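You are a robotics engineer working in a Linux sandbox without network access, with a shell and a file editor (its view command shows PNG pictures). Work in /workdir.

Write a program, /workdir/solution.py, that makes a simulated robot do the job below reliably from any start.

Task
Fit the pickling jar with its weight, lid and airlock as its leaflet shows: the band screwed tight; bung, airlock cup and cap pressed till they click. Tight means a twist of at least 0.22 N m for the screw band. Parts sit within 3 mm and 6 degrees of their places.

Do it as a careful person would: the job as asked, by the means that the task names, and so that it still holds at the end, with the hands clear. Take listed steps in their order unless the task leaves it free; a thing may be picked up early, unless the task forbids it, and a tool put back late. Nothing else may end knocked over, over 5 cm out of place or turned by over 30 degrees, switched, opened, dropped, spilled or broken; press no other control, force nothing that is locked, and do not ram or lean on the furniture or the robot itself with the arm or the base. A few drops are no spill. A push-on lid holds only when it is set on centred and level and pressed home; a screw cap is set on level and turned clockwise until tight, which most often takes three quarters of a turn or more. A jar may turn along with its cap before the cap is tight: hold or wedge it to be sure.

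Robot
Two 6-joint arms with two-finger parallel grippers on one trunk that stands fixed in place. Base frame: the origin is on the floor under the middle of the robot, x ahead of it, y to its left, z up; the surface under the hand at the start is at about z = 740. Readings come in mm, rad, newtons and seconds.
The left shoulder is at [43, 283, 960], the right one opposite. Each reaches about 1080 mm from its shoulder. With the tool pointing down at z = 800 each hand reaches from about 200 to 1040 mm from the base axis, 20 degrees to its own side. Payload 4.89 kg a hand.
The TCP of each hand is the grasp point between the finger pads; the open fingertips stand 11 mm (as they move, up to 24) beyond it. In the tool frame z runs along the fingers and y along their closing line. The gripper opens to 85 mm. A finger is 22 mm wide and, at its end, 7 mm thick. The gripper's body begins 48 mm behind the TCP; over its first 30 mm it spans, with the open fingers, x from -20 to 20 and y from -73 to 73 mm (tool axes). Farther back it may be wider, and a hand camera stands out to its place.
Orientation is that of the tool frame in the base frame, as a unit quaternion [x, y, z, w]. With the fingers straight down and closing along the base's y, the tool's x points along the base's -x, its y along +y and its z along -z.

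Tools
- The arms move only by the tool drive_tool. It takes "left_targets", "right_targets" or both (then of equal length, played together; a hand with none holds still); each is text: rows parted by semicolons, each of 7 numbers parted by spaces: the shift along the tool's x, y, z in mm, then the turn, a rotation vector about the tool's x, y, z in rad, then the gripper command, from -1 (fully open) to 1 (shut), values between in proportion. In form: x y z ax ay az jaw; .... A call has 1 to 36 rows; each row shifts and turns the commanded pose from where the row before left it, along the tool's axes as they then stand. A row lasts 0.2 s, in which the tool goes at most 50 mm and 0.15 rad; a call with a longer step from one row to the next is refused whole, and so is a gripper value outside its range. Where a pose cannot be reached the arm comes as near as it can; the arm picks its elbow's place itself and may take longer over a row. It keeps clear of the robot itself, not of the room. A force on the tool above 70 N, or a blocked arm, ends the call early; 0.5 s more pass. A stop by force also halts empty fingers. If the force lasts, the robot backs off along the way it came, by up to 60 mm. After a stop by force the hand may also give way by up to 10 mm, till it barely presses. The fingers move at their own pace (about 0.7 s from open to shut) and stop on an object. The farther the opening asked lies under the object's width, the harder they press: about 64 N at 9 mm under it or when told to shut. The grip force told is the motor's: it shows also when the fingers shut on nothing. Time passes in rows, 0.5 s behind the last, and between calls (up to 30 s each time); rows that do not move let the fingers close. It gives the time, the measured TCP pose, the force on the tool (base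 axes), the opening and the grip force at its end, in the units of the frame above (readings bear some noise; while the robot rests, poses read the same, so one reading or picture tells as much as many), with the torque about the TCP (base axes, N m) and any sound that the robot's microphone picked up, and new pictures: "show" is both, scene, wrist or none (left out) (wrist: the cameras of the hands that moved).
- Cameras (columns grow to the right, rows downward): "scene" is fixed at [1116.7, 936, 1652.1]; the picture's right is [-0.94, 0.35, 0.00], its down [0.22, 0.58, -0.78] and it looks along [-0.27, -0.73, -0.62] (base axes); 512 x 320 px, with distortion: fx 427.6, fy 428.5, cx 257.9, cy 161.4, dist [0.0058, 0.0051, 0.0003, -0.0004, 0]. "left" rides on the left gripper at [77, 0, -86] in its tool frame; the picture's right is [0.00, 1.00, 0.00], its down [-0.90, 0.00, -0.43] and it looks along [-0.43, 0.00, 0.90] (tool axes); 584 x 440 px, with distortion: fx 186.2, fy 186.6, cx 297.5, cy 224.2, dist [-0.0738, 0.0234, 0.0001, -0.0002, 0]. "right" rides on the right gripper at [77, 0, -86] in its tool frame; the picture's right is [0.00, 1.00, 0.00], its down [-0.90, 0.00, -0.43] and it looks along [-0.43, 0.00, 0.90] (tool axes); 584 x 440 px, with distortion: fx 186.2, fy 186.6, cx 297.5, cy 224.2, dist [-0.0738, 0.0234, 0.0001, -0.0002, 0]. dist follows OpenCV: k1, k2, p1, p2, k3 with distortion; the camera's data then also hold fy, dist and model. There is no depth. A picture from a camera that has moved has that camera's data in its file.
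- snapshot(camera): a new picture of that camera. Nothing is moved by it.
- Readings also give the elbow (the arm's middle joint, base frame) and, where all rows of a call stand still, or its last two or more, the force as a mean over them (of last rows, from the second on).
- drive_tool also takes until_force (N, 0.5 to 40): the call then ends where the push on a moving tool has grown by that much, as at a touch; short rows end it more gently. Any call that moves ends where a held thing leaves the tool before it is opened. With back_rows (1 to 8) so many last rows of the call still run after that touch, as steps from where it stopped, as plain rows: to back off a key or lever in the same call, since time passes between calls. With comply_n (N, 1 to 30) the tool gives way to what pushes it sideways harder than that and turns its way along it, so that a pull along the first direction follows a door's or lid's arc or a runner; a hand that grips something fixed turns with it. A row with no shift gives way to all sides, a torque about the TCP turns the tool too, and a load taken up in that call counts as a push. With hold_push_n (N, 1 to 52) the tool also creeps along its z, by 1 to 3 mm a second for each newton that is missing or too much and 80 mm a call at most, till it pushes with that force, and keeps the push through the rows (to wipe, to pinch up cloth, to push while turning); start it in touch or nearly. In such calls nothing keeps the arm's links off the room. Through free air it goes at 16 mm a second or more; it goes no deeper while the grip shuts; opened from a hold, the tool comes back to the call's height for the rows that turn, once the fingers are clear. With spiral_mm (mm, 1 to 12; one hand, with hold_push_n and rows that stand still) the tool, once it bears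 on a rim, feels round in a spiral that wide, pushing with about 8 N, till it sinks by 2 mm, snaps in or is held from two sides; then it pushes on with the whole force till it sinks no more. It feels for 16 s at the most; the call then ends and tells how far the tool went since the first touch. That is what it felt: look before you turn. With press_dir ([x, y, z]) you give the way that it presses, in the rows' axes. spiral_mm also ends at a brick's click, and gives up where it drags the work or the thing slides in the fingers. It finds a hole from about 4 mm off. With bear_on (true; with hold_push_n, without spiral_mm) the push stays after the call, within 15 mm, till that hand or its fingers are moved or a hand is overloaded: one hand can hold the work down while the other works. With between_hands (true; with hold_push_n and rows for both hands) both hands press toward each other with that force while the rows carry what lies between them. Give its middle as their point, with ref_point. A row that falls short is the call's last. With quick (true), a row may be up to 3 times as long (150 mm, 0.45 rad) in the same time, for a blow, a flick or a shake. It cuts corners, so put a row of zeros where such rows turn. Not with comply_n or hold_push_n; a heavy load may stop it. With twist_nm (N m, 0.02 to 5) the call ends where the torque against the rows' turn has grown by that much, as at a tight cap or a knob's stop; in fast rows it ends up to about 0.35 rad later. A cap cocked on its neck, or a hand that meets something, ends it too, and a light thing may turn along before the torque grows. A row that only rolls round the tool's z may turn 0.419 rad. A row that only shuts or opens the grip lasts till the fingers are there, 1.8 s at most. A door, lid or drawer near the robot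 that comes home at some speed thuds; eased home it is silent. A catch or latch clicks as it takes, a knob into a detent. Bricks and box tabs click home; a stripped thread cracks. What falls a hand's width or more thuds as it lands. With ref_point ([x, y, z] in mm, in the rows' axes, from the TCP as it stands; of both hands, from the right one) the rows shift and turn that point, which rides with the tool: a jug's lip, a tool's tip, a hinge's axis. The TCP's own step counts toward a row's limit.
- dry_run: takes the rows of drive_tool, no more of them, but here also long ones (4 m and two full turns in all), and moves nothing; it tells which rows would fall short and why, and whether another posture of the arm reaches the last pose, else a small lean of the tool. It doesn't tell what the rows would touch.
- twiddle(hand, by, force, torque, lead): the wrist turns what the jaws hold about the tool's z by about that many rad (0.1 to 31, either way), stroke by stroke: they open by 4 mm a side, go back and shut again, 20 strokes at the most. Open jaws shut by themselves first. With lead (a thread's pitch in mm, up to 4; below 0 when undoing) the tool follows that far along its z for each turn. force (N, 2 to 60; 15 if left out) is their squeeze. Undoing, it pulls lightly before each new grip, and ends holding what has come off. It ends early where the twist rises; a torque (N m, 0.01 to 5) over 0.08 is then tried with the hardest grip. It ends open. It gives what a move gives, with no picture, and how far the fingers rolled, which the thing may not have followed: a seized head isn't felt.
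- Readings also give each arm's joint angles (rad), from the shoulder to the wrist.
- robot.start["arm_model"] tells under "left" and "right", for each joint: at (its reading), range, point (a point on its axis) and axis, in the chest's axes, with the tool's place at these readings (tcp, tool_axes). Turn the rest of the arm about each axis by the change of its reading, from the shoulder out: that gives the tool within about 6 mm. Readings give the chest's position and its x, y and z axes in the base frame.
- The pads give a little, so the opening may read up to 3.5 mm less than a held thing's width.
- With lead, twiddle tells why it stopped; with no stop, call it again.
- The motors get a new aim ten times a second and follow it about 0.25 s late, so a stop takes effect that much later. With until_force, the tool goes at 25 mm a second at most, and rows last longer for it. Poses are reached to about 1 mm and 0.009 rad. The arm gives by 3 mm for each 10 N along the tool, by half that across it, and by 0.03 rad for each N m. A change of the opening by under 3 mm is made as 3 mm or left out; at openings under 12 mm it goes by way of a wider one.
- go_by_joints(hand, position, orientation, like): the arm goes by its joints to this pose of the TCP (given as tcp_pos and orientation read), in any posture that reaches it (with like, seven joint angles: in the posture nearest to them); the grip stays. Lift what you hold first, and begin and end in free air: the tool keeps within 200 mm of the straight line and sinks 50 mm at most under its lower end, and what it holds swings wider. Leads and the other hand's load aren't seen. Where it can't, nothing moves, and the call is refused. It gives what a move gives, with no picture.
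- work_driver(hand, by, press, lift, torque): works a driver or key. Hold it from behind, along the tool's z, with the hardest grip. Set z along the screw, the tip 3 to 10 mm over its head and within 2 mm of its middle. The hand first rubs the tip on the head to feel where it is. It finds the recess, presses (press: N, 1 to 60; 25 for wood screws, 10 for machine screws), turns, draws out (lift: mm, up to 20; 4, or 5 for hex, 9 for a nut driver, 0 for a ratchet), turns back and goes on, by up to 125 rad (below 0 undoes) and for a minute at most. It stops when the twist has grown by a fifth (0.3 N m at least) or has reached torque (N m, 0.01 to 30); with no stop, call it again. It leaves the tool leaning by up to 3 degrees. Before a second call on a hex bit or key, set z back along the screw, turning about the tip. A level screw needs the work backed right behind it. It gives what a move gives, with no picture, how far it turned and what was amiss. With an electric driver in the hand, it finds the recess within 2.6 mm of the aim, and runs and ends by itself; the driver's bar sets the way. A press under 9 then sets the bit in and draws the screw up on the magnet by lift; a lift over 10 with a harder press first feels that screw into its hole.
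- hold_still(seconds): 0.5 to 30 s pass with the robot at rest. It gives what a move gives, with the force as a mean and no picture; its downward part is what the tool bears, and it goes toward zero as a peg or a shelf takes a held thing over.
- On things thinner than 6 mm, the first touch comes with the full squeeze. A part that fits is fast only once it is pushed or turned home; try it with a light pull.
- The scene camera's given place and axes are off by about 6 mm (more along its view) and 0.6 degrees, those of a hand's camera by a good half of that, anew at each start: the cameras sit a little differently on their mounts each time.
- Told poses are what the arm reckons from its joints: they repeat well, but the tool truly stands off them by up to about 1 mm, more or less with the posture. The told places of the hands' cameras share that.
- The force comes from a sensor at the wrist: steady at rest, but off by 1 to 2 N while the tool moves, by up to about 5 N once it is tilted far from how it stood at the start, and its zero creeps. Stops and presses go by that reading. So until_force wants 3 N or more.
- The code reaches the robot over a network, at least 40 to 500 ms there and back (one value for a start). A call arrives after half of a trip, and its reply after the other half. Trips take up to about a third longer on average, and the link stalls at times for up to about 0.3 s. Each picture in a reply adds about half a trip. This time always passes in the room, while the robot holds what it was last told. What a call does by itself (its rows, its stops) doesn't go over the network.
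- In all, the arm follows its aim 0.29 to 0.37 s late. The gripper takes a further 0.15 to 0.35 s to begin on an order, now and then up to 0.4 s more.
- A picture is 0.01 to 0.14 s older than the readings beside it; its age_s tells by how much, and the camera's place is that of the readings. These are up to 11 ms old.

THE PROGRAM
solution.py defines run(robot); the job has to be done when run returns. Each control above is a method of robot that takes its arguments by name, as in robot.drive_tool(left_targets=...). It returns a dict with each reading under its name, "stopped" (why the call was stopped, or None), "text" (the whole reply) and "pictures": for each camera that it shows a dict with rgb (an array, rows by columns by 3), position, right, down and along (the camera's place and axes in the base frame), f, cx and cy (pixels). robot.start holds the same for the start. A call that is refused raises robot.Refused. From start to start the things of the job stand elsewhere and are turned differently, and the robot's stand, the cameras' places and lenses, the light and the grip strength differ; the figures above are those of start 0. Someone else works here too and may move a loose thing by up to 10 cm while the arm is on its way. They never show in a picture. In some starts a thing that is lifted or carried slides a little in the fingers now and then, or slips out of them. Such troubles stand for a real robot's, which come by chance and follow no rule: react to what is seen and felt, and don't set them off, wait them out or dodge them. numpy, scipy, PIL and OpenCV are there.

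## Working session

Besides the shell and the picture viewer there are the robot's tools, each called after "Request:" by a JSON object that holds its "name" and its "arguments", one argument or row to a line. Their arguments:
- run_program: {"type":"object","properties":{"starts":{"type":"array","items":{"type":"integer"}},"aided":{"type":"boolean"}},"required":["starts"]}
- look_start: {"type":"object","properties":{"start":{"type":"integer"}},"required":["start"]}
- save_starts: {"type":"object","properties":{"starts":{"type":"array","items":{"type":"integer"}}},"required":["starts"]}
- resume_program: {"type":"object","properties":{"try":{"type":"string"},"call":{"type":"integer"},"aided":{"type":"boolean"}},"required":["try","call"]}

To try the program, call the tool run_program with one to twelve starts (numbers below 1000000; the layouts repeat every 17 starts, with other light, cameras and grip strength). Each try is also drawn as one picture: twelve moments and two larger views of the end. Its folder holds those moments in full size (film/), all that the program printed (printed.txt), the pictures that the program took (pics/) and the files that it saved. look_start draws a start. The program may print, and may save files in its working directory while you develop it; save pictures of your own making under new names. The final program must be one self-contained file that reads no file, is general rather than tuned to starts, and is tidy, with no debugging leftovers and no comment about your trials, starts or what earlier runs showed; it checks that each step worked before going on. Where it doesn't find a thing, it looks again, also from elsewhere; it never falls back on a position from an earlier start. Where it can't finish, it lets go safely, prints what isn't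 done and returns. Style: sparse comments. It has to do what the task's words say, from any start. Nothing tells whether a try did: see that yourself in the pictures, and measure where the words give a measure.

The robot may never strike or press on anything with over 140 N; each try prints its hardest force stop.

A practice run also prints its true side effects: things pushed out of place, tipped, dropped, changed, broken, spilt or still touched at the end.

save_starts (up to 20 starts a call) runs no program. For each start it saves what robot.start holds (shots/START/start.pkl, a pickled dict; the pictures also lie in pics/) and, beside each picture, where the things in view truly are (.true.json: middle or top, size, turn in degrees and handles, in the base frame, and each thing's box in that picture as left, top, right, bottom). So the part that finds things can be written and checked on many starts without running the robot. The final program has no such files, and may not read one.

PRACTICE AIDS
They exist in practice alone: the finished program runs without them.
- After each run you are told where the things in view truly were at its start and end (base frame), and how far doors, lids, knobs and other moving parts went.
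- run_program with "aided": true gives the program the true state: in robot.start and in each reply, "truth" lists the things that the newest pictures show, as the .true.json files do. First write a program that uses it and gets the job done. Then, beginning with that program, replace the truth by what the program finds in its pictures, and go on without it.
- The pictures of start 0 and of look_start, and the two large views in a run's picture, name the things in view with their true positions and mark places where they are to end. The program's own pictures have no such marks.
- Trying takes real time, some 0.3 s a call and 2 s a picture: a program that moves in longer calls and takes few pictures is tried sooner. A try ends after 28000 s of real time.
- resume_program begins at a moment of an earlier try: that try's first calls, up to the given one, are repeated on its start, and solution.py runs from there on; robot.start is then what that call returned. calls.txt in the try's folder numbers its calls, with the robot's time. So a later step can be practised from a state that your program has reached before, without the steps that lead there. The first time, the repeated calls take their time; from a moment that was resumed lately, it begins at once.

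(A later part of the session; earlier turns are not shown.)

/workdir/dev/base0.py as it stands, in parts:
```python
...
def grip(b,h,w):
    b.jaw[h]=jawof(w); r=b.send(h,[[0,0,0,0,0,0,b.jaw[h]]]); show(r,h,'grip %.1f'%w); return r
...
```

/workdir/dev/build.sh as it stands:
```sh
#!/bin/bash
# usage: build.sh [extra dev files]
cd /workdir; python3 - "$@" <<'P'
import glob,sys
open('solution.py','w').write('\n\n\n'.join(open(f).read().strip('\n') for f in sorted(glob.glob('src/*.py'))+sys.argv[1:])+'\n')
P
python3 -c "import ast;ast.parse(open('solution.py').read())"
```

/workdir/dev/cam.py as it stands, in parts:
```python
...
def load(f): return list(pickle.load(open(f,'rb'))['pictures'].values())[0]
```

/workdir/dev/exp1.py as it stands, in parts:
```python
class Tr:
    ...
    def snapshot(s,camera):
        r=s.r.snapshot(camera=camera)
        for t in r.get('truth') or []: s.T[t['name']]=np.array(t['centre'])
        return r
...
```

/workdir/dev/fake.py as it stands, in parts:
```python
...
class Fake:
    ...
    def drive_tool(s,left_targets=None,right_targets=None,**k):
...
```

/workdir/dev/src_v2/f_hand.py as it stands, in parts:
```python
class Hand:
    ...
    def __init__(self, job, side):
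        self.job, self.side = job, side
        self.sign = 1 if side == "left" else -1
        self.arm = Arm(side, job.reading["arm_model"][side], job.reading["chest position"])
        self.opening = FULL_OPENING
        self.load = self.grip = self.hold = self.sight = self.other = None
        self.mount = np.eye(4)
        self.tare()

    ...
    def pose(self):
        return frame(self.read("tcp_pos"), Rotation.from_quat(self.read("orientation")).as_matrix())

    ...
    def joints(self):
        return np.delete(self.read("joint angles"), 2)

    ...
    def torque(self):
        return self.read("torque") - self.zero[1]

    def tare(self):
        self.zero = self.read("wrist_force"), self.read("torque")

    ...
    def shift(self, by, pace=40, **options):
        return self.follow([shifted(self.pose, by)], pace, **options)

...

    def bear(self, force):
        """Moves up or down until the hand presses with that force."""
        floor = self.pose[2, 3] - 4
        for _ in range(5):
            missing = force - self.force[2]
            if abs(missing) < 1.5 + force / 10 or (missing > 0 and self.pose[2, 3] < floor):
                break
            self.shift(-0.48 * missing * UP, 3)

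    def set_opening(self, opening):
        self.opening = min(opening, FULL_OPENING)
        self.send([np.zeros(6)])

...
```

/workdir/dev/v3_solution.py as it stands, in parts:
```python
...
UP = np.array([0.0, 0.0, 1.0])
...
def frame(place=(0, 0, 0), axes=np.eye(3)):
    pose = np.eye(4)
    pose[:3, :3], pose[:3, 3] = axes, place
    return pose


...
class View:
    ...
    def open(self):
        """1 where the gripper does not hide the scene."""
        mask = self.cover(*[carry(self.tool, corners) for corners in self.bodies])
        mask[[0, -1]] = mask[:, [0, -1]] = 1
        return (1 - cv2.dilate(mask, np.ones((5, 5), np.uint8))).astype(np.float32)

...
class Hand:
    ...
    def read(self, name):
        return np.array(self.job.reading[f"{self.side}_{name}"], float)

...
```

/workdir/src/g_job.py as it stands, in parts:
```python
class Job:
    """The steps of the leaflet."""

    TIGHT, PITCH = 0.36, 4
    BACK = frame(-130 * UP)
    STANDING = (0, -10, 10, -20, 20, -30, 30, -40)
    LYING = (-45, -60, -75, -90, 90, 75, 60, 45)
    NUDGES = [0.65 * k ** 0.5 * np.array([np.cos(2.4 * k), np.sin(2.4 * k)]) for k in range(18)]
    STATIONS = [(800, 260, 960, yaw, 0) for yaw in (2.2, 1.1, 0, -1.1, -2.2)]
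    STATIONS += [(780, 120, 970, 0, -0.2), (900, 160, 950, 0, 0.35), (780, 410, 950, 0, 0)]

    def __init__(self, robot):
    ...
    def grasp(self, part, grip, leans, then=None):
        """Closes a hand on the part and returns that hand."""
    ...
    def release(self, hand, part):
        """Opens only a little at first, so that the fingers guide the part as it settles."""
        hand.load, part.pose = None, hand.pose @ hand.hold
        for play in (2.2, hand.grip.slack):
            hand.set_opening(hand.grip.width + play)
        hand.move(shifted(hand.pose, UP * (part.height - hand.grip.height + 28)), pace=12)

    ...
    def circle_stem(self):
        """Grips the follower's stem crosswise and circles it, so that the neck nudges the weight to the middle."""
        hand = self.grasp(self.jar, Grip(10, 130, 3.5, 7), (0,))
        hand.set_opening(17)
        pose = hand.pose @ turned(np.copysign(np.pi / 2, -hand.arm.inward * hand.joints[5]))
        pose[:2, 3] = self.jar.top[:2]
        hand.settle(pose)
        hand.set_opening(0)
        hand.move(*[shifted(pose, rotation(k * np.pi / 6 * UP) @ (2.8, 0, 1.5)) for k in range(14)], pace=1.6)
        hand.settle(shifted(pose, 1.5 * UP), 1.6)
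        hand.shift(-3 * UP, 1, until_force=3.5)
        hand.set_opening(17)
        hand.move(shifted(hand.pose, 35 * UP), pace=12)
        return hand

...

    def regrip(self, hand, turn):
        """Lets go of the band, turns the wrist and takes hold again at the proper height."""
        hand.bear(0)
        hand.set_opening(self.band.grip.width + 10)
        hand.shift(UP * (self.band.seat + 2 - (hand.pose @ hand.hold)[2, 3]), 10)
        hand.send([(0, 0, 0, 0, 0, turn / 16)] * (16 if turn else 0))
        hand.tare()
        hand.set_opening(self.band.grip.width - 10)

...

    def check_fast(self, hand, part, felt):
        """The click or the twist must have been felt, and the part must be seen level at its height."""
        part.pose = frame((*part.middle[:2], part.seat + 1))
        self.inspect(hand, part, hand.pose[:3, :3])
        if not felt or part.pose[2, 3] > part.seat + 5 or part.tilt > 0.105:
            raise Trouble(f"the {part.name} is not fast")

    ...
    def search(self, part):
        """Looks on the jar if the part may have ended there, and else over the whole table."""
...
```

```bash
cd /workdir; cat dev/raw.py; cat dev/dv.py; grep -n "band" src/b_parts.py; sed -n '/class Grip/,/^class /p' src/b_parts.py | head -40; for r in runs/028_*; do echo $r; grep -E "screw|tighten|regrip" $r/log.txt | grep -v "set_opening\|inspect\|travel" | head -40; break; done
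```

```text
exec(open('/workdir/dev/dv.py').read())
import json
def files(run): return {int(f.split('/')[-1][:3]):f[:-5] for f in sorted(glob.glob(f'/workdir/runs/*{run}/pics/*.json')) if '000_' not in f}
def raw(f,mount=np.eye(4),w=85.2):
    j=json.load(open(f+'.json')); j['rgb']=cv2.imread(f+'.png')[...,::-1].copy(); v=View(j)
    u,_,vt=np.linalg.svd(CAMERA[:3,:3]); C=frame(CAMERA[:3,3],u@vt)
    return View(j,mount,v.told@inv(C),gripper_hulls(w))
def mounts(run):
    f=f'/workdir/v/rawmount_{run}.npy'
    if not os.path.exists(f):
        F=list(files(run).values())[:20]; np.save(f,[find_mount([raw(x) for x in F if x.endswith(s)]) for s in('left','right')])
    return dict(zip(('left','right'),np.load(f)))
import sys,glob,numpy as np,cv2,time
sys.path.insert(0,'/workdir/dev')
from logs import load,pic,rgb,sheet,NAMES
exec('\n\n'.join(open(f).read() for f in sorted(glob.glob('/workdir/src/*.py'))))
np.set_printoptions(suppress=True,precision=2,linewidth=200)
def view(e,mount=np.eye(4),load=False): return View(pic(e),mount,e.get('pose'),(gripper_hulls(e['width']) if e['side'] else [])+([carry(e['hold'],P[e['load']].skin())] if load and e.get('load') else []))
def true_pose(part,t):
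    tilt=np.radians(t['tilt']); yaw=np.radians(t['yaw'])
    ax=rotation([0,0,yaw])@rotation([tilt,0,0])@UP if t['tilt']>20 else UP
    foot=np.array(t['centre'])-ax*part.height/2
    if t['tilt']<3: foot[2]=t['foot_top_z'][0]
    return axis_frame(foot,ax)
def truth(e,name,key='truth'):
    T={x['name']:x for x in e['truth']} if key=='truth' else e['all']
    return T.get(NAMES.get(name,name))
def crop(v,part,pose,size=300,draw=True,others=(),span=1.25,dots=None):
    px=v.project(carry(pose,part.skin(24))); c=(px.max(0)+px.min(0))/2; h=max((px.max(0)-px.min(0)).max()/2*span,10); k=size/(2*h)
    A=np.array([[k,0,size/2-k*c[0]],[0,k,size/2-k*c[1]]]); im=cv2.warpAffine(v.rgb,A,(size,size),flags=cv2.INTER_CUBIC).clip(0,255).astype(np.uint8)
    if draw:
        for p in visible_edges(part,pose,v,others)[1]: cv2.circle(im,tuple(np.round(8*(A@[*p,1])).astype(int)),8,(255,0,255),-1,cv2.LINE_AA,3)
    return im
_M={}
def mount(run,side):
    import os,pickle
    f=f'/workdir/v/mount_{run}_{side}.npy'
    if not os.path.exists(f):
        L=load(run); V=[view(e) for e in L if e['tag'] in('survey','start','calib','high') and e['side']==side]
        np.save(f,find_mount(V))
    return np.load(f)
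P={p.name:p for p in make_parts()}
import pickle,os
RUNS=[d.split('/')[-2] for d in sorted(glob.glob('/workdir/runs/01[3-9]*/log.pkl')+glob.glob('/workdir/runs/0[2-9]*/log.pkl'))]
def survey(run):
    L=load(run); S=[]
    for e in L:
        if e['tag'] not in('scene','start','high','survey','calib'): break
        S.append(e)
    return S,[view(e,mount(run,e['side']) if e['side'] else np.eye(4)) for e in S],S[-1]['all']
class Plot:
    def __init__(s,x0,x1,y0,y1,n=520,g=.5):
        s.b=(x0,x1,y0,y1); s.n=n; s.im=np.full((n,n,3),255,np.uint8)
        for v in np.arange(-5,5,g): cv2.line(s.im,s.p(v,y0),s.p(v,y1),(200,)*3 if abs(v)>1e-6 else (0,)*3); cv2.line(s.im,s.p(x0,v),s.p(x1,v),(200,)*3 if abs(v)>1e-6 else (0,)*3)
    def p(s,x,y): x0,x1,y0,y1=s.b; return int((x-x0)/(x1-x0)*s.n),int((y1-y)/(y1-y0)*s.n)
    def dot(s,x,y,c,r=2): cv2.circle(s.im,s.p(x,y),r,c,-1)
COL=dict(jar=(128,128,0),follower=(0,180,0),weight=(0,0,0),lid=(0,220,220),band=(140,70,20),bung=(255,0,0),cup=(255,0,255),bell=(0,0,255),cap=(230,210,0))

def axis_frame(foot, axis):
    """A frame at foot whose z is axis."""
    axis = unit(axis)
    x = unit(np.cross([0, 1, 0] if abs(axis[1]) < 0.9 else [1, 0, 0], axis))
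    return frame(foot, np.column_stack([x, np.cross(axis, x), axis]))


123:        Part("band", (0.17, -0.45, -0.45), [(27, 0), (29.2, 0), (29.2, 16), (19.8, 16), (19.8, 14), (27, 14)],
class Grip:
    """Fingers this far apart, whose tips reach inset past the point of a part's axis at height."""

    width: float
    height: float
    inset: float
    slack: float = 11  # how much wider they open

    @property
    def opening(self):
        return self.width + self.slack

    def hold(self, degrees):
        """The part's pose in the tool frame when the fingers lean so far from its axis."""
        lean = np.radians(degrees)
        pad = [np.clip(9 * np.sin(lean), -6, 6) * (abs(degrees) < 50), 0, fingertip(self.width) - self.inset]
        axes = tool_axes(0, lean)
        return inv(frame(UP * self.height - axes @ pad, axes))


@dataclass(eq=False)
class Part:
runs/028_start663
  c201 338.5 r grasp<screw [833.1 -32.8 908.2] F [0.1 0.2 0.7] T-0.02 w69.7/0 q2.41  
  c203 341.1 r grasp<screw [833.  -32.7 893.5] F [-0.1 -0.1  0.4] T0.00 w69.7/0 q2.40  
  c207 346.5 r shift<regrip<screw [833.1 -32.7 890.4] F [-0.1  0.1  0.8] T0.01 w68.3/0 q2.40  
  c208 350.6 r regrip<screw [833.2 -32.7 890.3] F [-0.4 -0.2  0.3] T-0.01 w68.3/0 q-2.75  
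  c210 353.5 r shift<bear<screw [833.2 -32.6 890.4] F [-0.8 -0.4  5.7] T-0.02 w58.9/47 q-2.75  
  c211 362.4 r screw [833.3 -32.4 888.4] F [-1.3 -0.5  8.8] T0.03 w58.9/46 q0.49  
  c212 367.7 r screw [833.2 -32.5 887.2] F [-1.1 -0.5 11. ] T0.03 w58.9/46 q2.47  
  c213 369.0 r shift<bear<regrip [833.2 -32.5 887.2] F [-0.1  0.   3.2] T0.02 w58.9/46 q2.47  
  c214 371.0 r shift<bear<regrip [833.2 -32.5 887.2] F [-0.4 -0.1  0.7] T0.02 w58.9/46 q2.47  
  c216 374.5 r shift<regrip<screw [833.2 -32.5 890.5] F [-0.2 -0.2  0.1] T-0.01 w68.8/0 q2.47  
  c217 378.5 r regrip<screw [833.3 -32.3 890.8] F [ 0.  -0.1  0.5] T-0.01 w68.8/0 q-2.74  
  c219 381.7 r shift<bear<screw [833.3 -32.4 890.9] F [-0.4 -0.4  5.9] T-0.01 w58.9/45 q-2.74  
  c220 390.4 r screw [833.4 -32.3 888.9] F [0.  0.8 1. ] T-0.15 w58.9/45 q-0.05 stopped in row 32 (right hand): the torq 
  c222 392.9 r shift<regrip<screw [833.3 -32.3 890.5] F [-0.3 -0.3  0.3] T-0.02 w68.8/0 q-0.05  
  c224 395.9 r shift<bear<tighten [833.2 -32.3 890.7] F [-2.5 -1.5 14.1] T-0.01 w58.9/45 q-0.05  
  c225 397.0 r shift<bear<tighten [833.2 -32.3 890.7] F [-3.5 -1.6 17.5] T0.00 w58.9/45 q-0.05  
  c226 398.4 r tighten<screw [833.3 -31.9 890.7] F [-3.1 -1.5 17.6] T0.30 w58.9/45 q-0.02  
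  c227 399.9 r tighten<screw [834.2 -31.3 890.6] F [-2.1  1.7 16.4] T0.34 w58.9/45 q0.01  
  c228 401.4 r shift<bear<tighten [834.1 -31.4 890.6] F [1.  0.8 3.1] T0.19 w58.9/45 q0.02  
  c229 402.5 r shift<bear<tighten [834.1 -31.5 890.6] F [2.  1.4 1.7] T0.07 w58.9/45 q0.02  
  c232 407.2 r move<release<screw [833.6 -32.8 923.4] F [-0.2  0.   0.1] T-0.01 w69.9/0 q0.03  
```

```bash
cd /workdir; cat > dev/exp3.py <<'E'
import numpy as np
from scipy.spatial.transform import Rotation
def run(robot):
    np.set_printoptions(suppress=True,precision=2,linewidth=200)
    S={'r':robot.start}
    side=min(('left','right'),key=lambda s: robot.start[s+'_tcp_pos'][2])
    rd=lambda n: np.array(S['r'][side+'_'+n],float)
    op=[48.4]
    def send(rows,tag,**o):
        jaw=np.clip(1-(op[0]+.5)/43,-1,1)
        t=';'.join(' '.join('%.5f'%v for v in (*r,jaw)) for r in rows)
        r=S['r']=robot.drive_tool(**{side+'_targets':t},**o)
        print(tag,'%.1f'%r['time_s'],rd('tcp_pos'),'F',rd('wrist_force'),'T%.3f'%rd('torque')[2],'w%.1f/%.0f'%(rd('grip_width'),rd('grip_force')),'q%.2f'%rd('joint angles')[6],(r['stopped'] or '')[:60])
        return r['stopped']
    def truth():
        r=robot.snapshot(camera=side)
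        print('     ',[(t['name'][:9],t['centre'],t['yaw']) for t in r.get('truth') or [] if t['name'] in('pickling jar','screw band')])
    def bear(f):
        for _ in range(5):
            m=f-(rd('wrist_force')[2]-Z[0])
            if abs(m)<1.5+f/10: break
            n=int(abs(.48*m)/3)+1
            send([(0,0,.48*m/n,0,0,0)]*n,' bear')
    Z=[0]
    print(side,rd('tcp_pos'),rd('wrist_force'),rd('torque'),rd('joint angles')); truth()
    row=(0,0,.09*4/2/np.pi,0,0,.09)
    sg=1
    for k in range(3):
        at=rd('joint angles')[6]
        n=int((2.55-at)/.09)
        stop=None
        for i in range(0,n,36):
            stop=send([row]*min(36,n-i),'stroke%d'%min(36,n-i),twist_nm=.1); truth()
            if stop: break
        if stop: break
        bear(0); op[0]=68.4; send([np.zeros(6)],'open')
        send([(0,0,rd('tcp_pos')[2]-890.5,0,0,0)],'height')
        send([(0,0,0,0,0,(-2.75-rd('joint angles')[6])/16)]*16,'back'); Z[0]=rd('wrist_force')[2]
        op[0]=48.4; send([np.zeros(6)],'shut'); bear(7); truth()
E
cp dev/exp3.py solution.py; sed -n 121,126p src/b_parts.py
```

```text
              (13.3, 8.3), (13.3, 21), (7.8, 21)],
             869, 875, 872, Grip(26.6, 16.5, 4.5), Grip(53, 7, 5), least=0.57),
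        Part("band", (0.17, -0.45, -0.45), [(27, 0), (29.2, 0), (29.2, 16), (19.8, 16), (19.8, 14), (27, 14)],
             864, 878, 872, Grip(58.5, 10.5, 5.5), Grip(58.5, 5.5, 5.5)),
        Part("bung", (0.72, -0.32, -0.7), [(4.2, 0), (7.5, 0), (8.5, 11), (12.3, 11), (12.2, 20.7), (4.2, 20.7)],
             880, 890, 889, Grip(24.6, 16.5, 4.5), Grip(16.5, -1, 7)),
```

Request:
{"name": "resume_program", "arguments": {
  "try": "029_start690",
  "call": 218,
  "aided": true
}}

```text
start 690: the program ran to its end; ended at 354 s after 24 calls; force stops 0; side effects: pj band is still touched; picture: runs/030_start690/film.png
truly, at the start (base frame, mm): pickling jar middle [762.0, -29.0, 807.0], turned 154.0 degrees; pickle follower middle [798.0, -183.0, 766.0], turned -61.0 degrees; stone weight middle [733.0, -292.0, 759.0], turned 175.0 degrees; pickling lid middle [723.0, -183.0, 756.0], turned 90.0 degrees; airlock bell middle [738.0, 182.0, 766.0], turned -98.0 degrees; screw band middle [817.0, -277.0, 754.0], turned 0.0 degrees; rubber bung middle [690.0, 220.0, 756.0], turned 36.0 degrees; airlock cup middle [895.0, 166.0, 757.0], turned -4.0 degrees; airlock cap middle [810.0, 203.0, 752.0], turned -34.0 degrees; pickling leaflet middle [534.0, 17.0, 873.0], turned 90.0 degrees; airlock tray middle [770.0, 185.0, 751.0], turned 89.0 degrees; jar lid tray middle [770.0, -230.0, 746.0], turned 90.0 degrees
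truly, at the end (base frame, mm): pickling jar middle [765.0, -28.0, 807.0], turned 139.0 degrees; pickle follower middle [766.0, -27.0, 852.0], turned -66.0 degrees; stone weight middle [766.0, -27.0, 849.0], turned -176.0 degrees; pickling lid middle [766.0, -27.0, 879.0], turned 92.0 degrees; airlock bell middle [738.0, 182.0, 766.0], turned -98.0 degrees; screw band middle [765.0, -28.0, 872.0], turned -88.0 degrees; rubber bung middle [690.0, 220.0, 756.0], turned 36.0 degrees; airlock cup middle [895.0, 166.0, 757.0], turned -4.0 degrees; airlock cap middle [810.0, 203.0, 752.0], turned -34.0 degrees; pickling leaflet middle [534.0, 17.0, 873.0], turned 90.0 degrees; jar lid tray middle [770.0, -230.0, 746.0], turned 90.0 degrees; airlock tray middle [770.0, 185.0, 751.0], turned 89.0 degrees
right [764.6 -26.5 892.9] [-1.1 -0.5  5.6] [-0.02  0.01 -0.04] [0.34 0.85 0.   1.   1.85 1.57 0.17]
      [('pickling ', [763.0, -27.0, 807.0], 153.0), ('screw ban', [763.0, -27.0, 877.0], 20.0)]
stroke26 314.4 [762.8 -24.6 891.6] F [-5.3  1.6  9.9] T0.040 w58.0/48 q2.51 
      [('pickling ', [764.0, -23.0, 808.0], 148.0), ('screw ban', [764.0, -23.0, 876.0], -114.0)]
 bear 315.6 [763.  -24.8 891.6] F [-2.4  1.6  0.9] T0.030 w58.0/46 q2.51 
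open 316.9 [764.1 -26.6 891.5] F [-0.3 -0.2  0. ] T0.000 w68.0/0 q2.51 
height 317.9 [764.2 -26.5 890.7] F [-0.1 -0.3  0.2] T0.010 w68.0/0 q2.51 
back 321.8 [764.1 -26.4 890.6] F [-0.2  0.   0.2] T0.000 w68.0/0 q-2.75 
shut 323.3 [764.1 -24.9 891.8] F [-0.4  2.9  2.8] T0.010 w58.8/53 q-2.75 
 bear 324.2 [764.2 -24.4 891.6] F [-2.1  2.6  4.6] T-0.020 w58.8/53 q-2.75 
 bear 325.2 [764.1 -24.4 891.6] F [-0.9  3.   6.7] T-0.030 w58.8/53 q-2.74 
      [('pickling ', [764.0, -24.0, 808.0], 148.0), ('screw ban', [764.0, -25.0, 876.0], -114.0)]
stroke36 336.4 [763.8 -24.5 889.3] F [-2.9  4.3 10.4] T0.050 w58.8/53 q0.49 
      [('pickling ', [765.0, -25.0, 808.0], 145.0), ('screw ban', [765.0, -25.0, 874.0], 61.0)]
stroke22 341.6 [765.1 -23.7 888. ] F [ 0.4  4.5 11.4] T0.040 w58.8/53 q2.48 
      [('pickling ', [765.0, -25.0, 808.0], 145.0), ('screw ban', [765.0, -25.0, 872.0], -53.0)]
 bear 342.9 [765.1 -24.5 888.2] F [1.8 3.2 0.9] T0.040 w58.8/52 q2.48 
open 344.2 [764.2 -26.7 887.2] F [-0.1  0.   0.6] T0.000 w68.9/0 q2.48 
height 345.1 [764.3 -26.6 890. ] F [-0.2  0.   0.4] T0.020 w68.9/0 q2.48 
back 349.1 [764.8 -26.1 889.7] F [ 0.  -0.4 -0.2] T0.000 w68.9/0 q-2.75 
shut 350.4 [765.  -25.2 890.2] F [0.5 2.2 1. ] T0.010 w58.8/48 q-2.75 
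 bear 351.3 [764.9 -25.4 890.2] F [0.  3.5 5.9] T0.010 w58.8/49 q-2.75 
      [('pickling ', [765.0, -25.0, 808.0], 145.0), ('screw ban', [765.0, -26.0, 873.0], -53.0)]
stroke36 353.7 [765.  -27.4 889.3] F [0.  0.8 0.4] T-0.170 w58.8/48 q-2.13 stopped in row 9 (right hand): the torque grew by the amount
      [('pickling ', [765.0, -28.0, 807.0], 139.0), ('screw ban', [765.0, -28.0, 872.0], -88.0)]
```

```bash
cd /workdir; export OMP_NUM_THREADS=1 OPENBLAS_NUM_THREADS=1; cat > dev/t_turn.py <<'E'
import sys,glob,re,pickle,os
for f in sorted(sum([glob.glob(f'/workdir/runs/{p}*/log.pkl') for p in sys.argv[1:]],[])):
    L=pickle.load(open(f,'rb')); txt=open(f[:-3]+'txt').read().split('\n')
    cs=[int(l.split()[0][1:]) for l in txt if l.startswith('  c') and 'screw' in l and 'inspect' not in l and 'travel' not in l]
    if not cs: continue
    tw=[l for l in txt if l.startswith('  c') and ' tighten<screw' in l]
    a=int(tw[0].split()[0][1:]) if tw else cs[-1]
    st=[l for l in txt if l.startswith('  c') and re.match(r'  c\d+ \S+ \w screw ',l)]
    s0=int(st[0].split()[0][1:]) if st else a
    J=lambda e: e['all'].get('pickling jar')
    j0=[J(e) for e in L if J(e)][0]; j1=[J(e) for e in L if J(e) and e['call']<s0][-1]; j2=[J(e) for e in L if J(e) and e['call']>a]; j3=j2[-1]; j2=j2[0]
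    d=lambda x,y:(y['yaw']-x['yaw']+180)%360-180
    F=lambda l:[float(v) for v in re.search(r'F \[([^\]]*)\]',l).group(1).split()]
    print(f.split('/')[-2],'pre %3.0f screw %3.0f post %3.0f'%(d(j0,j1),d(j1,j2),d(j2,j3)),'side',[round((F(l)[0]**2+F(l)[1]**2)**.5,1) for l in st],'T',[(re.search(r' T(\S+)',l).group(1),round(F(l)[2])) for l in tw])
    del L
E
python3 dev/t_turn.py 019 020 021 022 023 024 027 028
```

```text
019_start409 pre   0 screw  -6 post   0 side [2.6, 0.6, 3.5, 1.2] T [('0.18', 16), ('0.34', 16), ('0.32', 15), ('0.46', 19)]
019_start418 pre   1 screw -11 post  -1 side [5.6, 4.8, 5.1, 0.3] T [('0.04', 13), ('0.05', 13), ('0.13', 17), ('0.25', 19), ('0.36', 14), ('0.41', 16)]
023_start544 pre   1 screw  -9 post  -1 side [4.2, 3.5, 1.1] T [('0.22', 14), ('0.34', 16), ('0.39', 15)]
023_start545 pre   0 screw  -4 post   0 side [2.5, 2.4, 2.6, 0.9] T [('0.02', 16), ('0.12', 16), ('0.22', 16), ('0.24', 17), ('0.43', 22)]
023_start546 pre   0 screw  -1 post   0 side [6.3, 4.2, 3.5, 0.3] T [('0.21', 16), ('0.23', 16), ('0.28', 13), ('0.40', 22)]
023_start547 pre   2 screw  -4 post   0 side [4.7, 5.6, 3.2, 1.0] T [('0.18', 15), ('0.25', 14), ('0.33', 12), ('0.38', 18)]
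023_start548 pre   2 screw  -8 post  -2 side [4.2, 5.5, 4.9, 1.0] T [('0.34', 15), ('0.31', 14), ('0.27', 15), ('0.45', 20)]
023_start553 pre   1 screw  -6 post   0 side [6.9, 5.7, 1.7] T [('0.11', 14), ('0.25', 18), ('0.35', 16), ('0.11', 17), ('0.31', 20), ('0.36', 23)]
023_start554 pre   1 screw  -5 post   2 side [1.5, 1.9, 1.3, 0.9] T [('0.28', 15), ('0.22', 16), ('0.34', 15), ('0.46', 20)]
023_start555 pre   0 screw -14 post   0 side [5.8, 5.7, 4.6, 1.0] T [('0.22', 15), ('0.33', 15), ('0.32', 15), ('0.43', 20)]
023_start558 pre   0 screw  -2 post   0 side [2.9, 3.7, 1.4] T [('0.29', 16), ('0.34', 15)]
023_start560 pre   1 screw  -3 post   0 side [3.9, 4.2, 3.6, 0.6] T [('0.22', 15), ('0.20', 13), ('0.09', 14), ('-0.06', 15), ('0.18', 20), ('0.55', 24)]
024_start561 pre   0 screw  -6 post   0 side [3.0, 2.6, 0.9, 1.1] T [('0.10', 13), ('0.22', 16), ('0.38', 14)]
024_start566 pre   0 screw  -6 post   0 side [1.1, 0.9, 1.8] T [('0.26', 16), ('0.25', 15), ('0.32', 12), ('0.31', 14), ('0.34', 13)]
024_start567 pre   4 screw  -6 post   0 side [3.2, 5.4, 2.1, 0.9] T [('0.23', 16), ('0.29', 14), ('0.33', 14), ('0.44', 21)]
024_start568 pre   3 screw  -5 post   0 side [2.7, 3.7, 3.8, 1.4] T [('0.42', 17)]
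024_start569 pre   1 screw -12 post   0 side [4.6, 3.1, 2.5, 1.5] T [('0.32', 15), ('0.36', 13), ('0.43', 18)]
024_start573 pre   1 screw   0 post   0 side [2.5, 3.2, 2.3, 1.3] T [('0.38', 15)]
024_start574 pre   1 screw  -2 post   1 side [1.7, 1.7, 2.6, 0.8] T [('0.27', 15), ('0.27', 13), ('0.13', 14), ('0.12', 16), ('0.18', 17), ('0.46', 29)]
024_start576 pre   2 screw   0 post  -1 side [0.6, 1.2, 2.9, 0.4] T [('0.33', 16)]
028_start663 pre   0 screw  -3 post   0 side [1.4, 1.2, 0.8] T [('0.30', 18), ('0.34', 16)]
028_start664 pre   0 screw -10 post   0 side [5.8, 4.0, 4.4, 2.1] T [('0.07', 16), ('0.22', 17), ('0.32', 16), ('0.16', 17), ('-0.06', 20), ('0.26', 24)]
028_start666 pre   2 screw  -9 post   0 side [6.1, 5.6, 3.3, 1.2] T [('0.25', 16), ('0.36', 15)]
028_start668 pre   3 screw  -5 post   0 side [0.7, 0.2, 1.3, 0.1] T [('0.33', 16), ('0.37', 16)]
028_start670 pre   1 screw  -4 post   0 side [4.0, 2.1, 1.6, 0.4] T [('0.21', 15), ('0.29', 15), ('0.32', 13), ('0.12', 16), ('0.04', 16), ('0.38', 21)]
028_start674 pre   1 screw  -8 post   0 side [1.7, 2.7, 2.6, 1.1] T [('0.32', 15), ('0.35', 14), ('0.37', 14), ('0.46', 21)]
```

```bash
cd /workdir; cp -r src dev/src_v3; python3 - <<'E'
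import re
p='src/f_hand.py'; s=open(p).read()
old=s[s.index('    def bear(self, force):'):s.index('    def set_opening')]
new='''    def bear(self, force, give=0):
        """Moves up or down until the hand presses with that force; it gives way sideways by so many mm a newton."""
        floor = self.pose[2, 3] - 4
        for _ in range(5):
            missing, aside = force - self.force[2], give * self.force[:2]
            done = abs(missing) < 1.5 + force / 10 or (missing > 0 and self.pose[2, 3] < floor)
            if done and norm(aside) < 0.7:
                break
            self.shift((*aside, 0 if done else -0.48 * missing), 3)

'''
open(p,'w').write(s.replace(old,new))
p='src/g_job.py'; s=open(p).read()
old=s[s.index('    def regrip(self'):s.index('    def check_fast')]
new='''    def regrip(self, hand, roll=None):
        """Moves over the band's middle, lets go, rolls the wrist to that angle and takes hold at the proper height."""
        hand.bear(0, self.GIVE)
        hand.set_opening(self.band.grip.width + 10)
        hand.shift(UP * (self.band.seat + 2 - (hand.pose @ hand.hold)[2, 3]), 10)
        if roll is not None:
            hand.send([(0, 0, 0, 0, 0, (roll - hand.roll) / 16)] * 16)
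        hand.tare()
        hand.set_opening(self.band.grip.width - 10)

    def tighten(self, hand):
        """Bears down, so that the jar stays put, and turns in small steps; returns the greatest twist."""
        twist = 0
        for push in (17, 20, 24, 29, 35):
            hand.bear(push, self.GIVE)
            hand.send([(0, 0, 0, 0, 0, 0.04), np.zeros(6), np.zeros(6)])
            twist = max(twist, hand.torque[2])
            if twist > self.TIGHT or (push > 20 and twist < 0.13):
                break
        hand.bear(0)
        return twist

    def screw(self, band):
        hand = self.grasp(band, band.grip, (0,))
        self.regrip(hand, np.pi / 2 - 2.75)  # two holds at right angles centre the band, else it rocks the jar
        twist = 0
        for stroke in range(6):
            if not stroke or hand.roll > 2:
                self.regrip(hand, -2.75)
            hand.bear(7, self.GIVE)
            rows = [(0, 0, 0.09 * self.PITCH / (2 * np.pi), 0, 0, 0.09)] * int((2.55 - hand.roll) / 0.09)
            if hand.send(rows, twist_nm=0.1):
                self.regrip(hand)
                twist = self.tighten(hand)
                if twist > 0.13:
                    break
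        hand.bear(0)
        self.release(hand, band)
        self.check_fast(hand, band, twist > 0.28)

'''
s=s.replace(old,new).replace("TIGHT, PITCH = 0.36, 4","TIGHT, PITCH, GIVE = 0.36, 4, 0.45")
open(p,'w').write(s)
p='src/f_hand.py'; s=open(p).read()
s=s.replace('''    @property
    def force(self):''','''    @property
    def roll(self):
        return self.arm.inward * self.joints[5]

    @property
    def force(self):''')
open(p,'w').write(s)
p='src/g_job.py'; s=open(p).read()
s=s.replace("np.copysign(np.pi / 2, -hand.arm.inward * hand.joints[5])","np.copysign(np.pi / 2, -hand.roll)")
open(p,'w').write(s)
E
cat > dev/exp4.py <<'E'
import pickle,sys
def run(robot):
    np.set_printoptions(suppress=True,precision=1,linewidth=200)
    S0=pickle.load(open('/workdir/shots/0/start.pkl','rb')) if False else None
    class R:
        start=dict(robot.start,arm_model=ARM_MODEL); Refused=robot.Refused
        start.setdefault('chest position',[0,0,960])
        def drive_tool(s,**k):
            r=robot.drive_tool(**k); A=np.array; c=[]; f=sys._getframe(2)
            while f.f_code.co_name!='run':
                if f.f_code.co_name not in('follow','shift'): c.append(f.f_code.co_name)
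                f=f.f_back
            t=''
            if c[0] in('screw','tighten'):
                t=[(x['centre'],x['yaw']) for x in robot.snapshot(camera=side).get('truth') or [] if x['name'] in('pickling jar','screw band')]
            print('%.0f %s'%(r['time_s'],c[0][:6]),A(r[side+'_tcp_pos']),A(r[side+'_wrist_force']),'T%.2f'%r[side+'_torque'][2],'q%.2f'%r[side+'_joint angles'][6],(r['stopped'] or '')[:17],str(t).replace('.0','').replace(',',''))
            return r
    side=min(('left','right'),key=lambda s: robot.start[s+'_tcp_pos'][2])
    job=Job(R()); hand=job.hands[side=='right']; hand.zero=np.zeros(3),np.zeros(3)
    hand.grip=job.band.grip; hand.opening=hand.grip.width-10
    hand.hold=inv(hand.pose)@frame((*hand.pose[:2,3],869))
    job.grasp=lambda *a: hand
    job.check_fast=lambda h,b,ok: print('FAST',ok)
    job.screw(job.band)
E
python3 - <<'E'
import pickle
s=pickle.load(open('/workdir/shots/0/start.pkl','rb'))
open('/workdir/dev/am.py','w').write('ARM_MODEL='+repr(s['arm_model'])+'\n')
E
head -c 300 dev/am.py; dev/build.sh dev/am.py dev/exp4.py
```

```text
ARM_MODEL={'left': {'at': [0.12078, -0.0459, 0.0, 1.72055, 1.67412, 1.57027, 0.1206], 'range': [[-2.96706, 2.96706], [-1.65806, 1.95477], [0.0, 0.0], [0.03491, 2.86234], [-1.15192, 4.76475], [-2.96706, 2.96706], [-3.05433, 3.05433]], 'point': [[60.0, 420.0, 0.0], [43.4, 283.0, 0.0], [43.4, 283.0, 0.
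```

Request:
{"name": "resume_program", "arguments": {
  "try": "029_start690",
  "call": 218,
  "aided": true
}}

```text
start 690: the program ran to its end; ended at 384 s after 50 calls; force stops 0; side effects: none; picture: runs/031_start690/film.png
truly, at the start (base frame, mm): pickling jar middle [762.0, -29.0, 807.0], turned 154.0 degrees; pickle follower middle [798.0, -183.0, 766.0], turned -61.0 degrees; stone weight middle [733.0, -292.0, 759.0], turned 175.0 degrees; pickling lid middle [723.0, -183.0, 756.0], turned 90.0 degrees; airlock bell middle [738.0, 182.0, 766.0], turned -98.0 degrees; screw band middle [817.0, -277.0, 754.0], turned 0.0 degrees; rubber bung middle [690.0, 220.0, 756.0], turned 36.0 degrees; airlock cup middle [895.0, 166.0, 757.0], turned -4.0 degrees; airlock cap middle [810.0, 203.0, 752.0], turned -34.0 degrees; pickling leaflet middle [534.0, 17.0, 873.0], turned 90.0 degrees; airlock tray middle [770.0, 185.0, 751.0], turned 89.0 degrees; jar lid tray middle [770.0, -230.0, 746.0], turned 90.0 degrees
truly, at the end (base frame, mm): pickling jar middle [764.0, -27.0, 807.0], turned 150.0 degrees; pickle follower middle [764.0, -27.0, 852.0], turned -54.0 degrees; stone weight middle [765.0, -27.0, 849.0], turned -165.0 degrees; pickling lid middle [764.0, -27.0, 879.0], turned 103.0 degrees; airlock bell middle [738.0, 182.0, 766.0], turned -98.0 degrees; screw band middle [764.0, -27.0, 872.0], turned -79.0 degrees; rubber bung middle [690.0, 220.0, 756.0], turned 36.0 degrees; airlock cup middle [895.0, 166.0, 757.0], turned -4.0 degrees; airlock cap middle [810.0, 203.0, 752.0], turned -34.0 degrees; pickling leaflet middle [534.0, 17.0, 873.0], turned 90.0 degrees; jar lid tray middle [770.0, -230.0,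 746.0], turned 90.0 degrees; airlock tray middle [770.0, 185.0, 751.0], turned 89.0 degrees
 
318 bear [763.3 -26.3 889.8] [-0.3  1.6  0.3] T0.01 q-1.18  
318 bear [763.2 -26.2 889.8] [ 1.2 -2.   0. ] T0.02 q-1.18  
319 bear [763.2 -26.3 889.8] [ 0.  -1.2  0.2] T0.00 q-1.18  
321 set_op [763.2 -26.3 889.8] [-0.2  0.   0. ] T-0.01 q-1.18  
322 regrip [763.2 -26.3 889.8] [-0.1  0.4  0.1] T0.00 q-1.18  
326 regrip [763.  -26.2 890.2] [-0.1 -0.1 -0.2] T-0.01 q-2.75  
327 set_op [762.6 -26.4 890.6] [-0.2 -2.3  0.9] T0.00 q-2.75  
328 bear [762.6 -26.4 890.5] [-1.  -1.6  5.9] T0.00 q-2.75  
329 bear [762.5 -26.5 890.5] [0.  1.8 5.6] T-0.02 q-2.75  
330 bear [762.5 -26.5 890.6] [1.8 1.  5.7] T-0.03 q-2.75  
331 bear [762.5 -26.4 890.6] [-1.1 -1.4  6.3] T-0.01 q-2.75  
332 bear [762.5 -26.4 890.6] [-1.  -1.2  5.7] T-0.02 q-2.75  
342 screw [763.3 -26.7 888.4] [-1.1 -1.5  9.3] T0.05 q0.50  [([764 -27 807] 153) ([764 -27 875] -165)]
347 screw [762.8 -26.9 887.3] [-1.8 -2.1 11.3] T0.05 q2.47  [([764 -27 807] 153) ([764 -27 874] 81)]
348 bear [762.6 -27.  887.4] [2.6 0.9 0.5] T0.04 q2.47  
349 bear [762.8 -27.  887.3] [-1.   2.   0.5] T0.02 q2.47  
350 bear [762.8 -27.  887.3] [-0.6  0.5  0.2] T0.04 q2.47  
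352 set_op [762.8 -27.  887.3] [-0.1  0.   0.6] T0.01 q2.47  
353 regrip [762.8 -26.7 889.6] [ 0.  -0.2  0.2] T0.00 q2.47  
356 regrip [762.7 -26.6 889.6] [ 0.  -0.2 -0.3] T-0.01 q-2.75  
358 set_op [762.8 -26.5 889.8] [0.7 0.3 0.1] T0.01 q-2.75  
359 bear [762.8 -26.5 889.8] [-1.  -0.4  5.6] T0.02 q-2.75  
366 screw [763.8 -26.1 888.2] [0.3 0.5 0.6] T-0.09 q-0.04 stopped in row 32 [([764 -27 807] 151) ([764 -27 872] -74)]
368 set_op [763.8 -26.1 888.2] [-0.2 -0.2 -0.1] T0.02 q-0.04  
369 regrip [763.6 -26.2 889.5] [ 0.2 -0.5 -0.2] T0.01 q-0.04  
370 set_op [763.6 -26.2 889.8] [-0.1 -0.4  0.2] T0.01 q-0.04  
372 bear [763.6 -26.2 889.8] [-3.  -2.1 14.5] T0.01 q-0.05  
373 bear [763.5 -26.3 889.8] [ 1.7  1.6 13.5] T0.03 q-0.05  
374 bear [763.5 -26.2 889.8] [ 0.6 -2.1 17.3] T0.06 q-0.05  
374 bear [763.5 -26.3 889.8] [-1.2 -0.8 17.8] T0.04 q-0.05  
376 tighte [763.5 -26.2 889.8] [-1.1 -0.5 17.7] T0.19 q-0.01  [([764 -27 807] 151) ([764 -27 872] -76)]
377 tighte [763.5 -26.2 889.7] [-1.3 -0.7 18.1] T0.46 q0.02  [([764 -27 807] 151) ([764 -27 872] -78)]
379 bear [763.4 -26.3 889.8] [1.7 1.1 2.4] T0.12 q0.03  
380 bear [763.3 -26.5 889.8] [2.7 1.6 0.4] T0.01 q0.04  
381 set_op [762.8 -27.2 889.7] [-0.3 -0.3 -0.4] T0.00 q0.04  
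383 set_op [762.8 -27.2 889.7] [-0.4 -0.6 -0.1] T-0.01 q0.04  
384 move [762.6 -27.4 923.3] [-0.2 -0.1  0.1] T-0.01 q0.04  
FAST True
```

```bash
cd /workdir; export OMP_NUM_THREADS=1 OPENBLAS_NUM_THREADS=1; sed -i 's/TIGHT, PITCH, GIVE = 0.36, 4, 0.45/TIGHT, PITCH, GIVE = 0.36, 4, 0.33/' src/g_job.py; cat > dev/t_off6.py <<'E'
import sys,glob,re,pickle,os,numpy as np
for f in sorted(sum([glob.glob(f'/workdir/runs/{p}*/log.pkl') for p in sys.argv[1:]],[])):
    L=pickle.load(open(f,'rb')); txt=open(f[:-3]+'txt').read().split('\n')
    cs=lambda pat:[int(l.split()[0][1:]) for l in txt if l.startswith('  c') and re.search(pat,l)]
    marks={}; c=0
    for l in txt:
        if l.startswith('  c'): c=int(l.split()[0][1:])
        if l.startswith('FITTED'): marks[l.split()[1]]=c+2
    st=cs(r' \w screw ')
    if 'cap' not in marks or not st: continue
    def off(c):
        for e in L[::-1]:
            T={x['name']:x for x in e['truth'] or []}
            if e['call']<=c and 'stone weight' in T and 'pickling jar' in T:
                d=np.subtract(T['stone weight']['centre'],T['pickling jar']['centre'])[:2]; return '%2d,%2d'%tuple(d)
    print(f.split('/')[-2],' | '.join(n+' '+off(c) for n,c in (('w',marks['weight']),('lid',marks['lid']),('on',st[0]),('band',marks['band']),('bung',marks['bung']),('cup',marks['cup']),('end',9999))))
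    del L
E
python3 dev/t_off6.py 019 020 021 022 023 024 028
```

```text
019_start409 w  0, 0 | lid  0, 0 | on  0, 1 | band  0, 0 | bung  0, 0 | cup  1, 0 | end  1, 0
019_start418 w  1, 1 | lid  1, 1 | on  0, 1 | band  1, 1 | bung -1, 0 | cup -1, 0 | end -1, 0
023_start544 w -1, 0 | lid -1, 0 | on  0, 0 | band  0, 0 | bung -1,-1 | cup  0, 0 | end  0, 0
023_start545 w -1,-1 | lid -1,-1 | on -3, 1 | band -2, 2 | bung -3, 1 | cup -2, 1 | end -2, 1
023_start547 w  0, 0 | lid  0, 0 | on  0, 0 | band -1, 0 | bung  0, 0 | cup  0, 0 | end  0, 0
023_start548 w  1, 0 | lid  1, 0 | on  1, 0 | band  2, 1 | bung  0, 2 | cup  1, 1 | end  1, 2
023_start553 w  0, 1 | lid  0, 1 | on -1, 0 | band -1, 0 | bung  0, 1 | cup  0, 2 | end  0, 2
023_start554 w -1, 0 | lid -1, 0 | on -1, 0 | band -1,-1 | bung -1,-1 | cup -1,-1 | end -1,-1
023_start555 w  0,-1 | lid  0,-1 | on  2,-1 | band  2,-2 | bung  1,-1 | cup  1,-1 | end  2,-1
023_start558 w -1, 0 | lid -1, 0 | on  0, 0 | band -1, 0 | bung -1, 0 | cup  0,-1 | end  0,-1
023_start560 w  1, 0 | lid  1, 0 | on  0, 1 | band  0, 0 | bung  0, 0 | cup  1, 0 | end  1, 0
024_start561 w -1,-1 | lid -1,-1 | on -1, 0 | band -1,-1 | bung -1,-1 | cup -1,-1 | end -1,-1
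024_start566 w  1, 0 | lid  1, 0 | on  1,-1 | band  1,-1 | bung  1,-1 | cup  1,-1 | end  1,-1
024_start567 w  0, 0 | lid  0, 0 | on -1,-2 | band  0,-1 | bung  0,-1 | cup  0,-1 | end  0,-1
024_start568 w -1, 0 | lid -1, 0 | on -1,-1 | band -1, 0 | bung -1, 0 | cup -1, 0 | end -1, 0
024_start569 w  2, 0 | lid  2, 0 | on  1, 0 | band  2, 0 | bung  2, 0 | cup  2, 0 | end  2, 0
024_start573 w -2, 0 | lid -2, 0 | on -1, 1 | band -1, 2 | bung -1, 2 | cup -1, 2 | end -1, 2
024_start574 w  1, 1 | lid  1, 1 | on  1, 1 | band  1, 1 | bung  1, 1 | cup  1, 1 | end  1, 1
024_start576 w  0, 0 | lid  0, 0 | on  0, 0 | band  0, 1 | bung  0, 0 | cup  0, 0 | end  0, 0
028_start663 w  1, 0 | lid  1, 0 | on  1, 1 | band  1, 0 | bung  2,-1 | cup  2,-1 | end  2,-1
028_start664 w  0, 0 | lid  0, 0 | on  0, 0 | band  1, 0 | bung  1, 0 | cup  1, 0 | end  1, 0
028_start666 w  1, 2 | lid  1, 2 | on  1, 1 | band -1, 0 | bung -1, 1 | cup -1, 1 | end -1, 1
028_start668 w  0, 1 | lid  0, 1 | on  0, 1 | band  1, 1 | bung  1, 1 | cup  1, 1 | end  1, 1
028_start670 w  1,-1 | lid  1,-1 | on  2,-1 | band  2,-1 | bung  1,-1 | cup  1,-1 | end  1,-1
028_start674 w  0, 0 | lid  0, 0 | on  0, 1 | band  0, 0 | bung  0, 0 | cup  0, 0 | end  0, 0
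```

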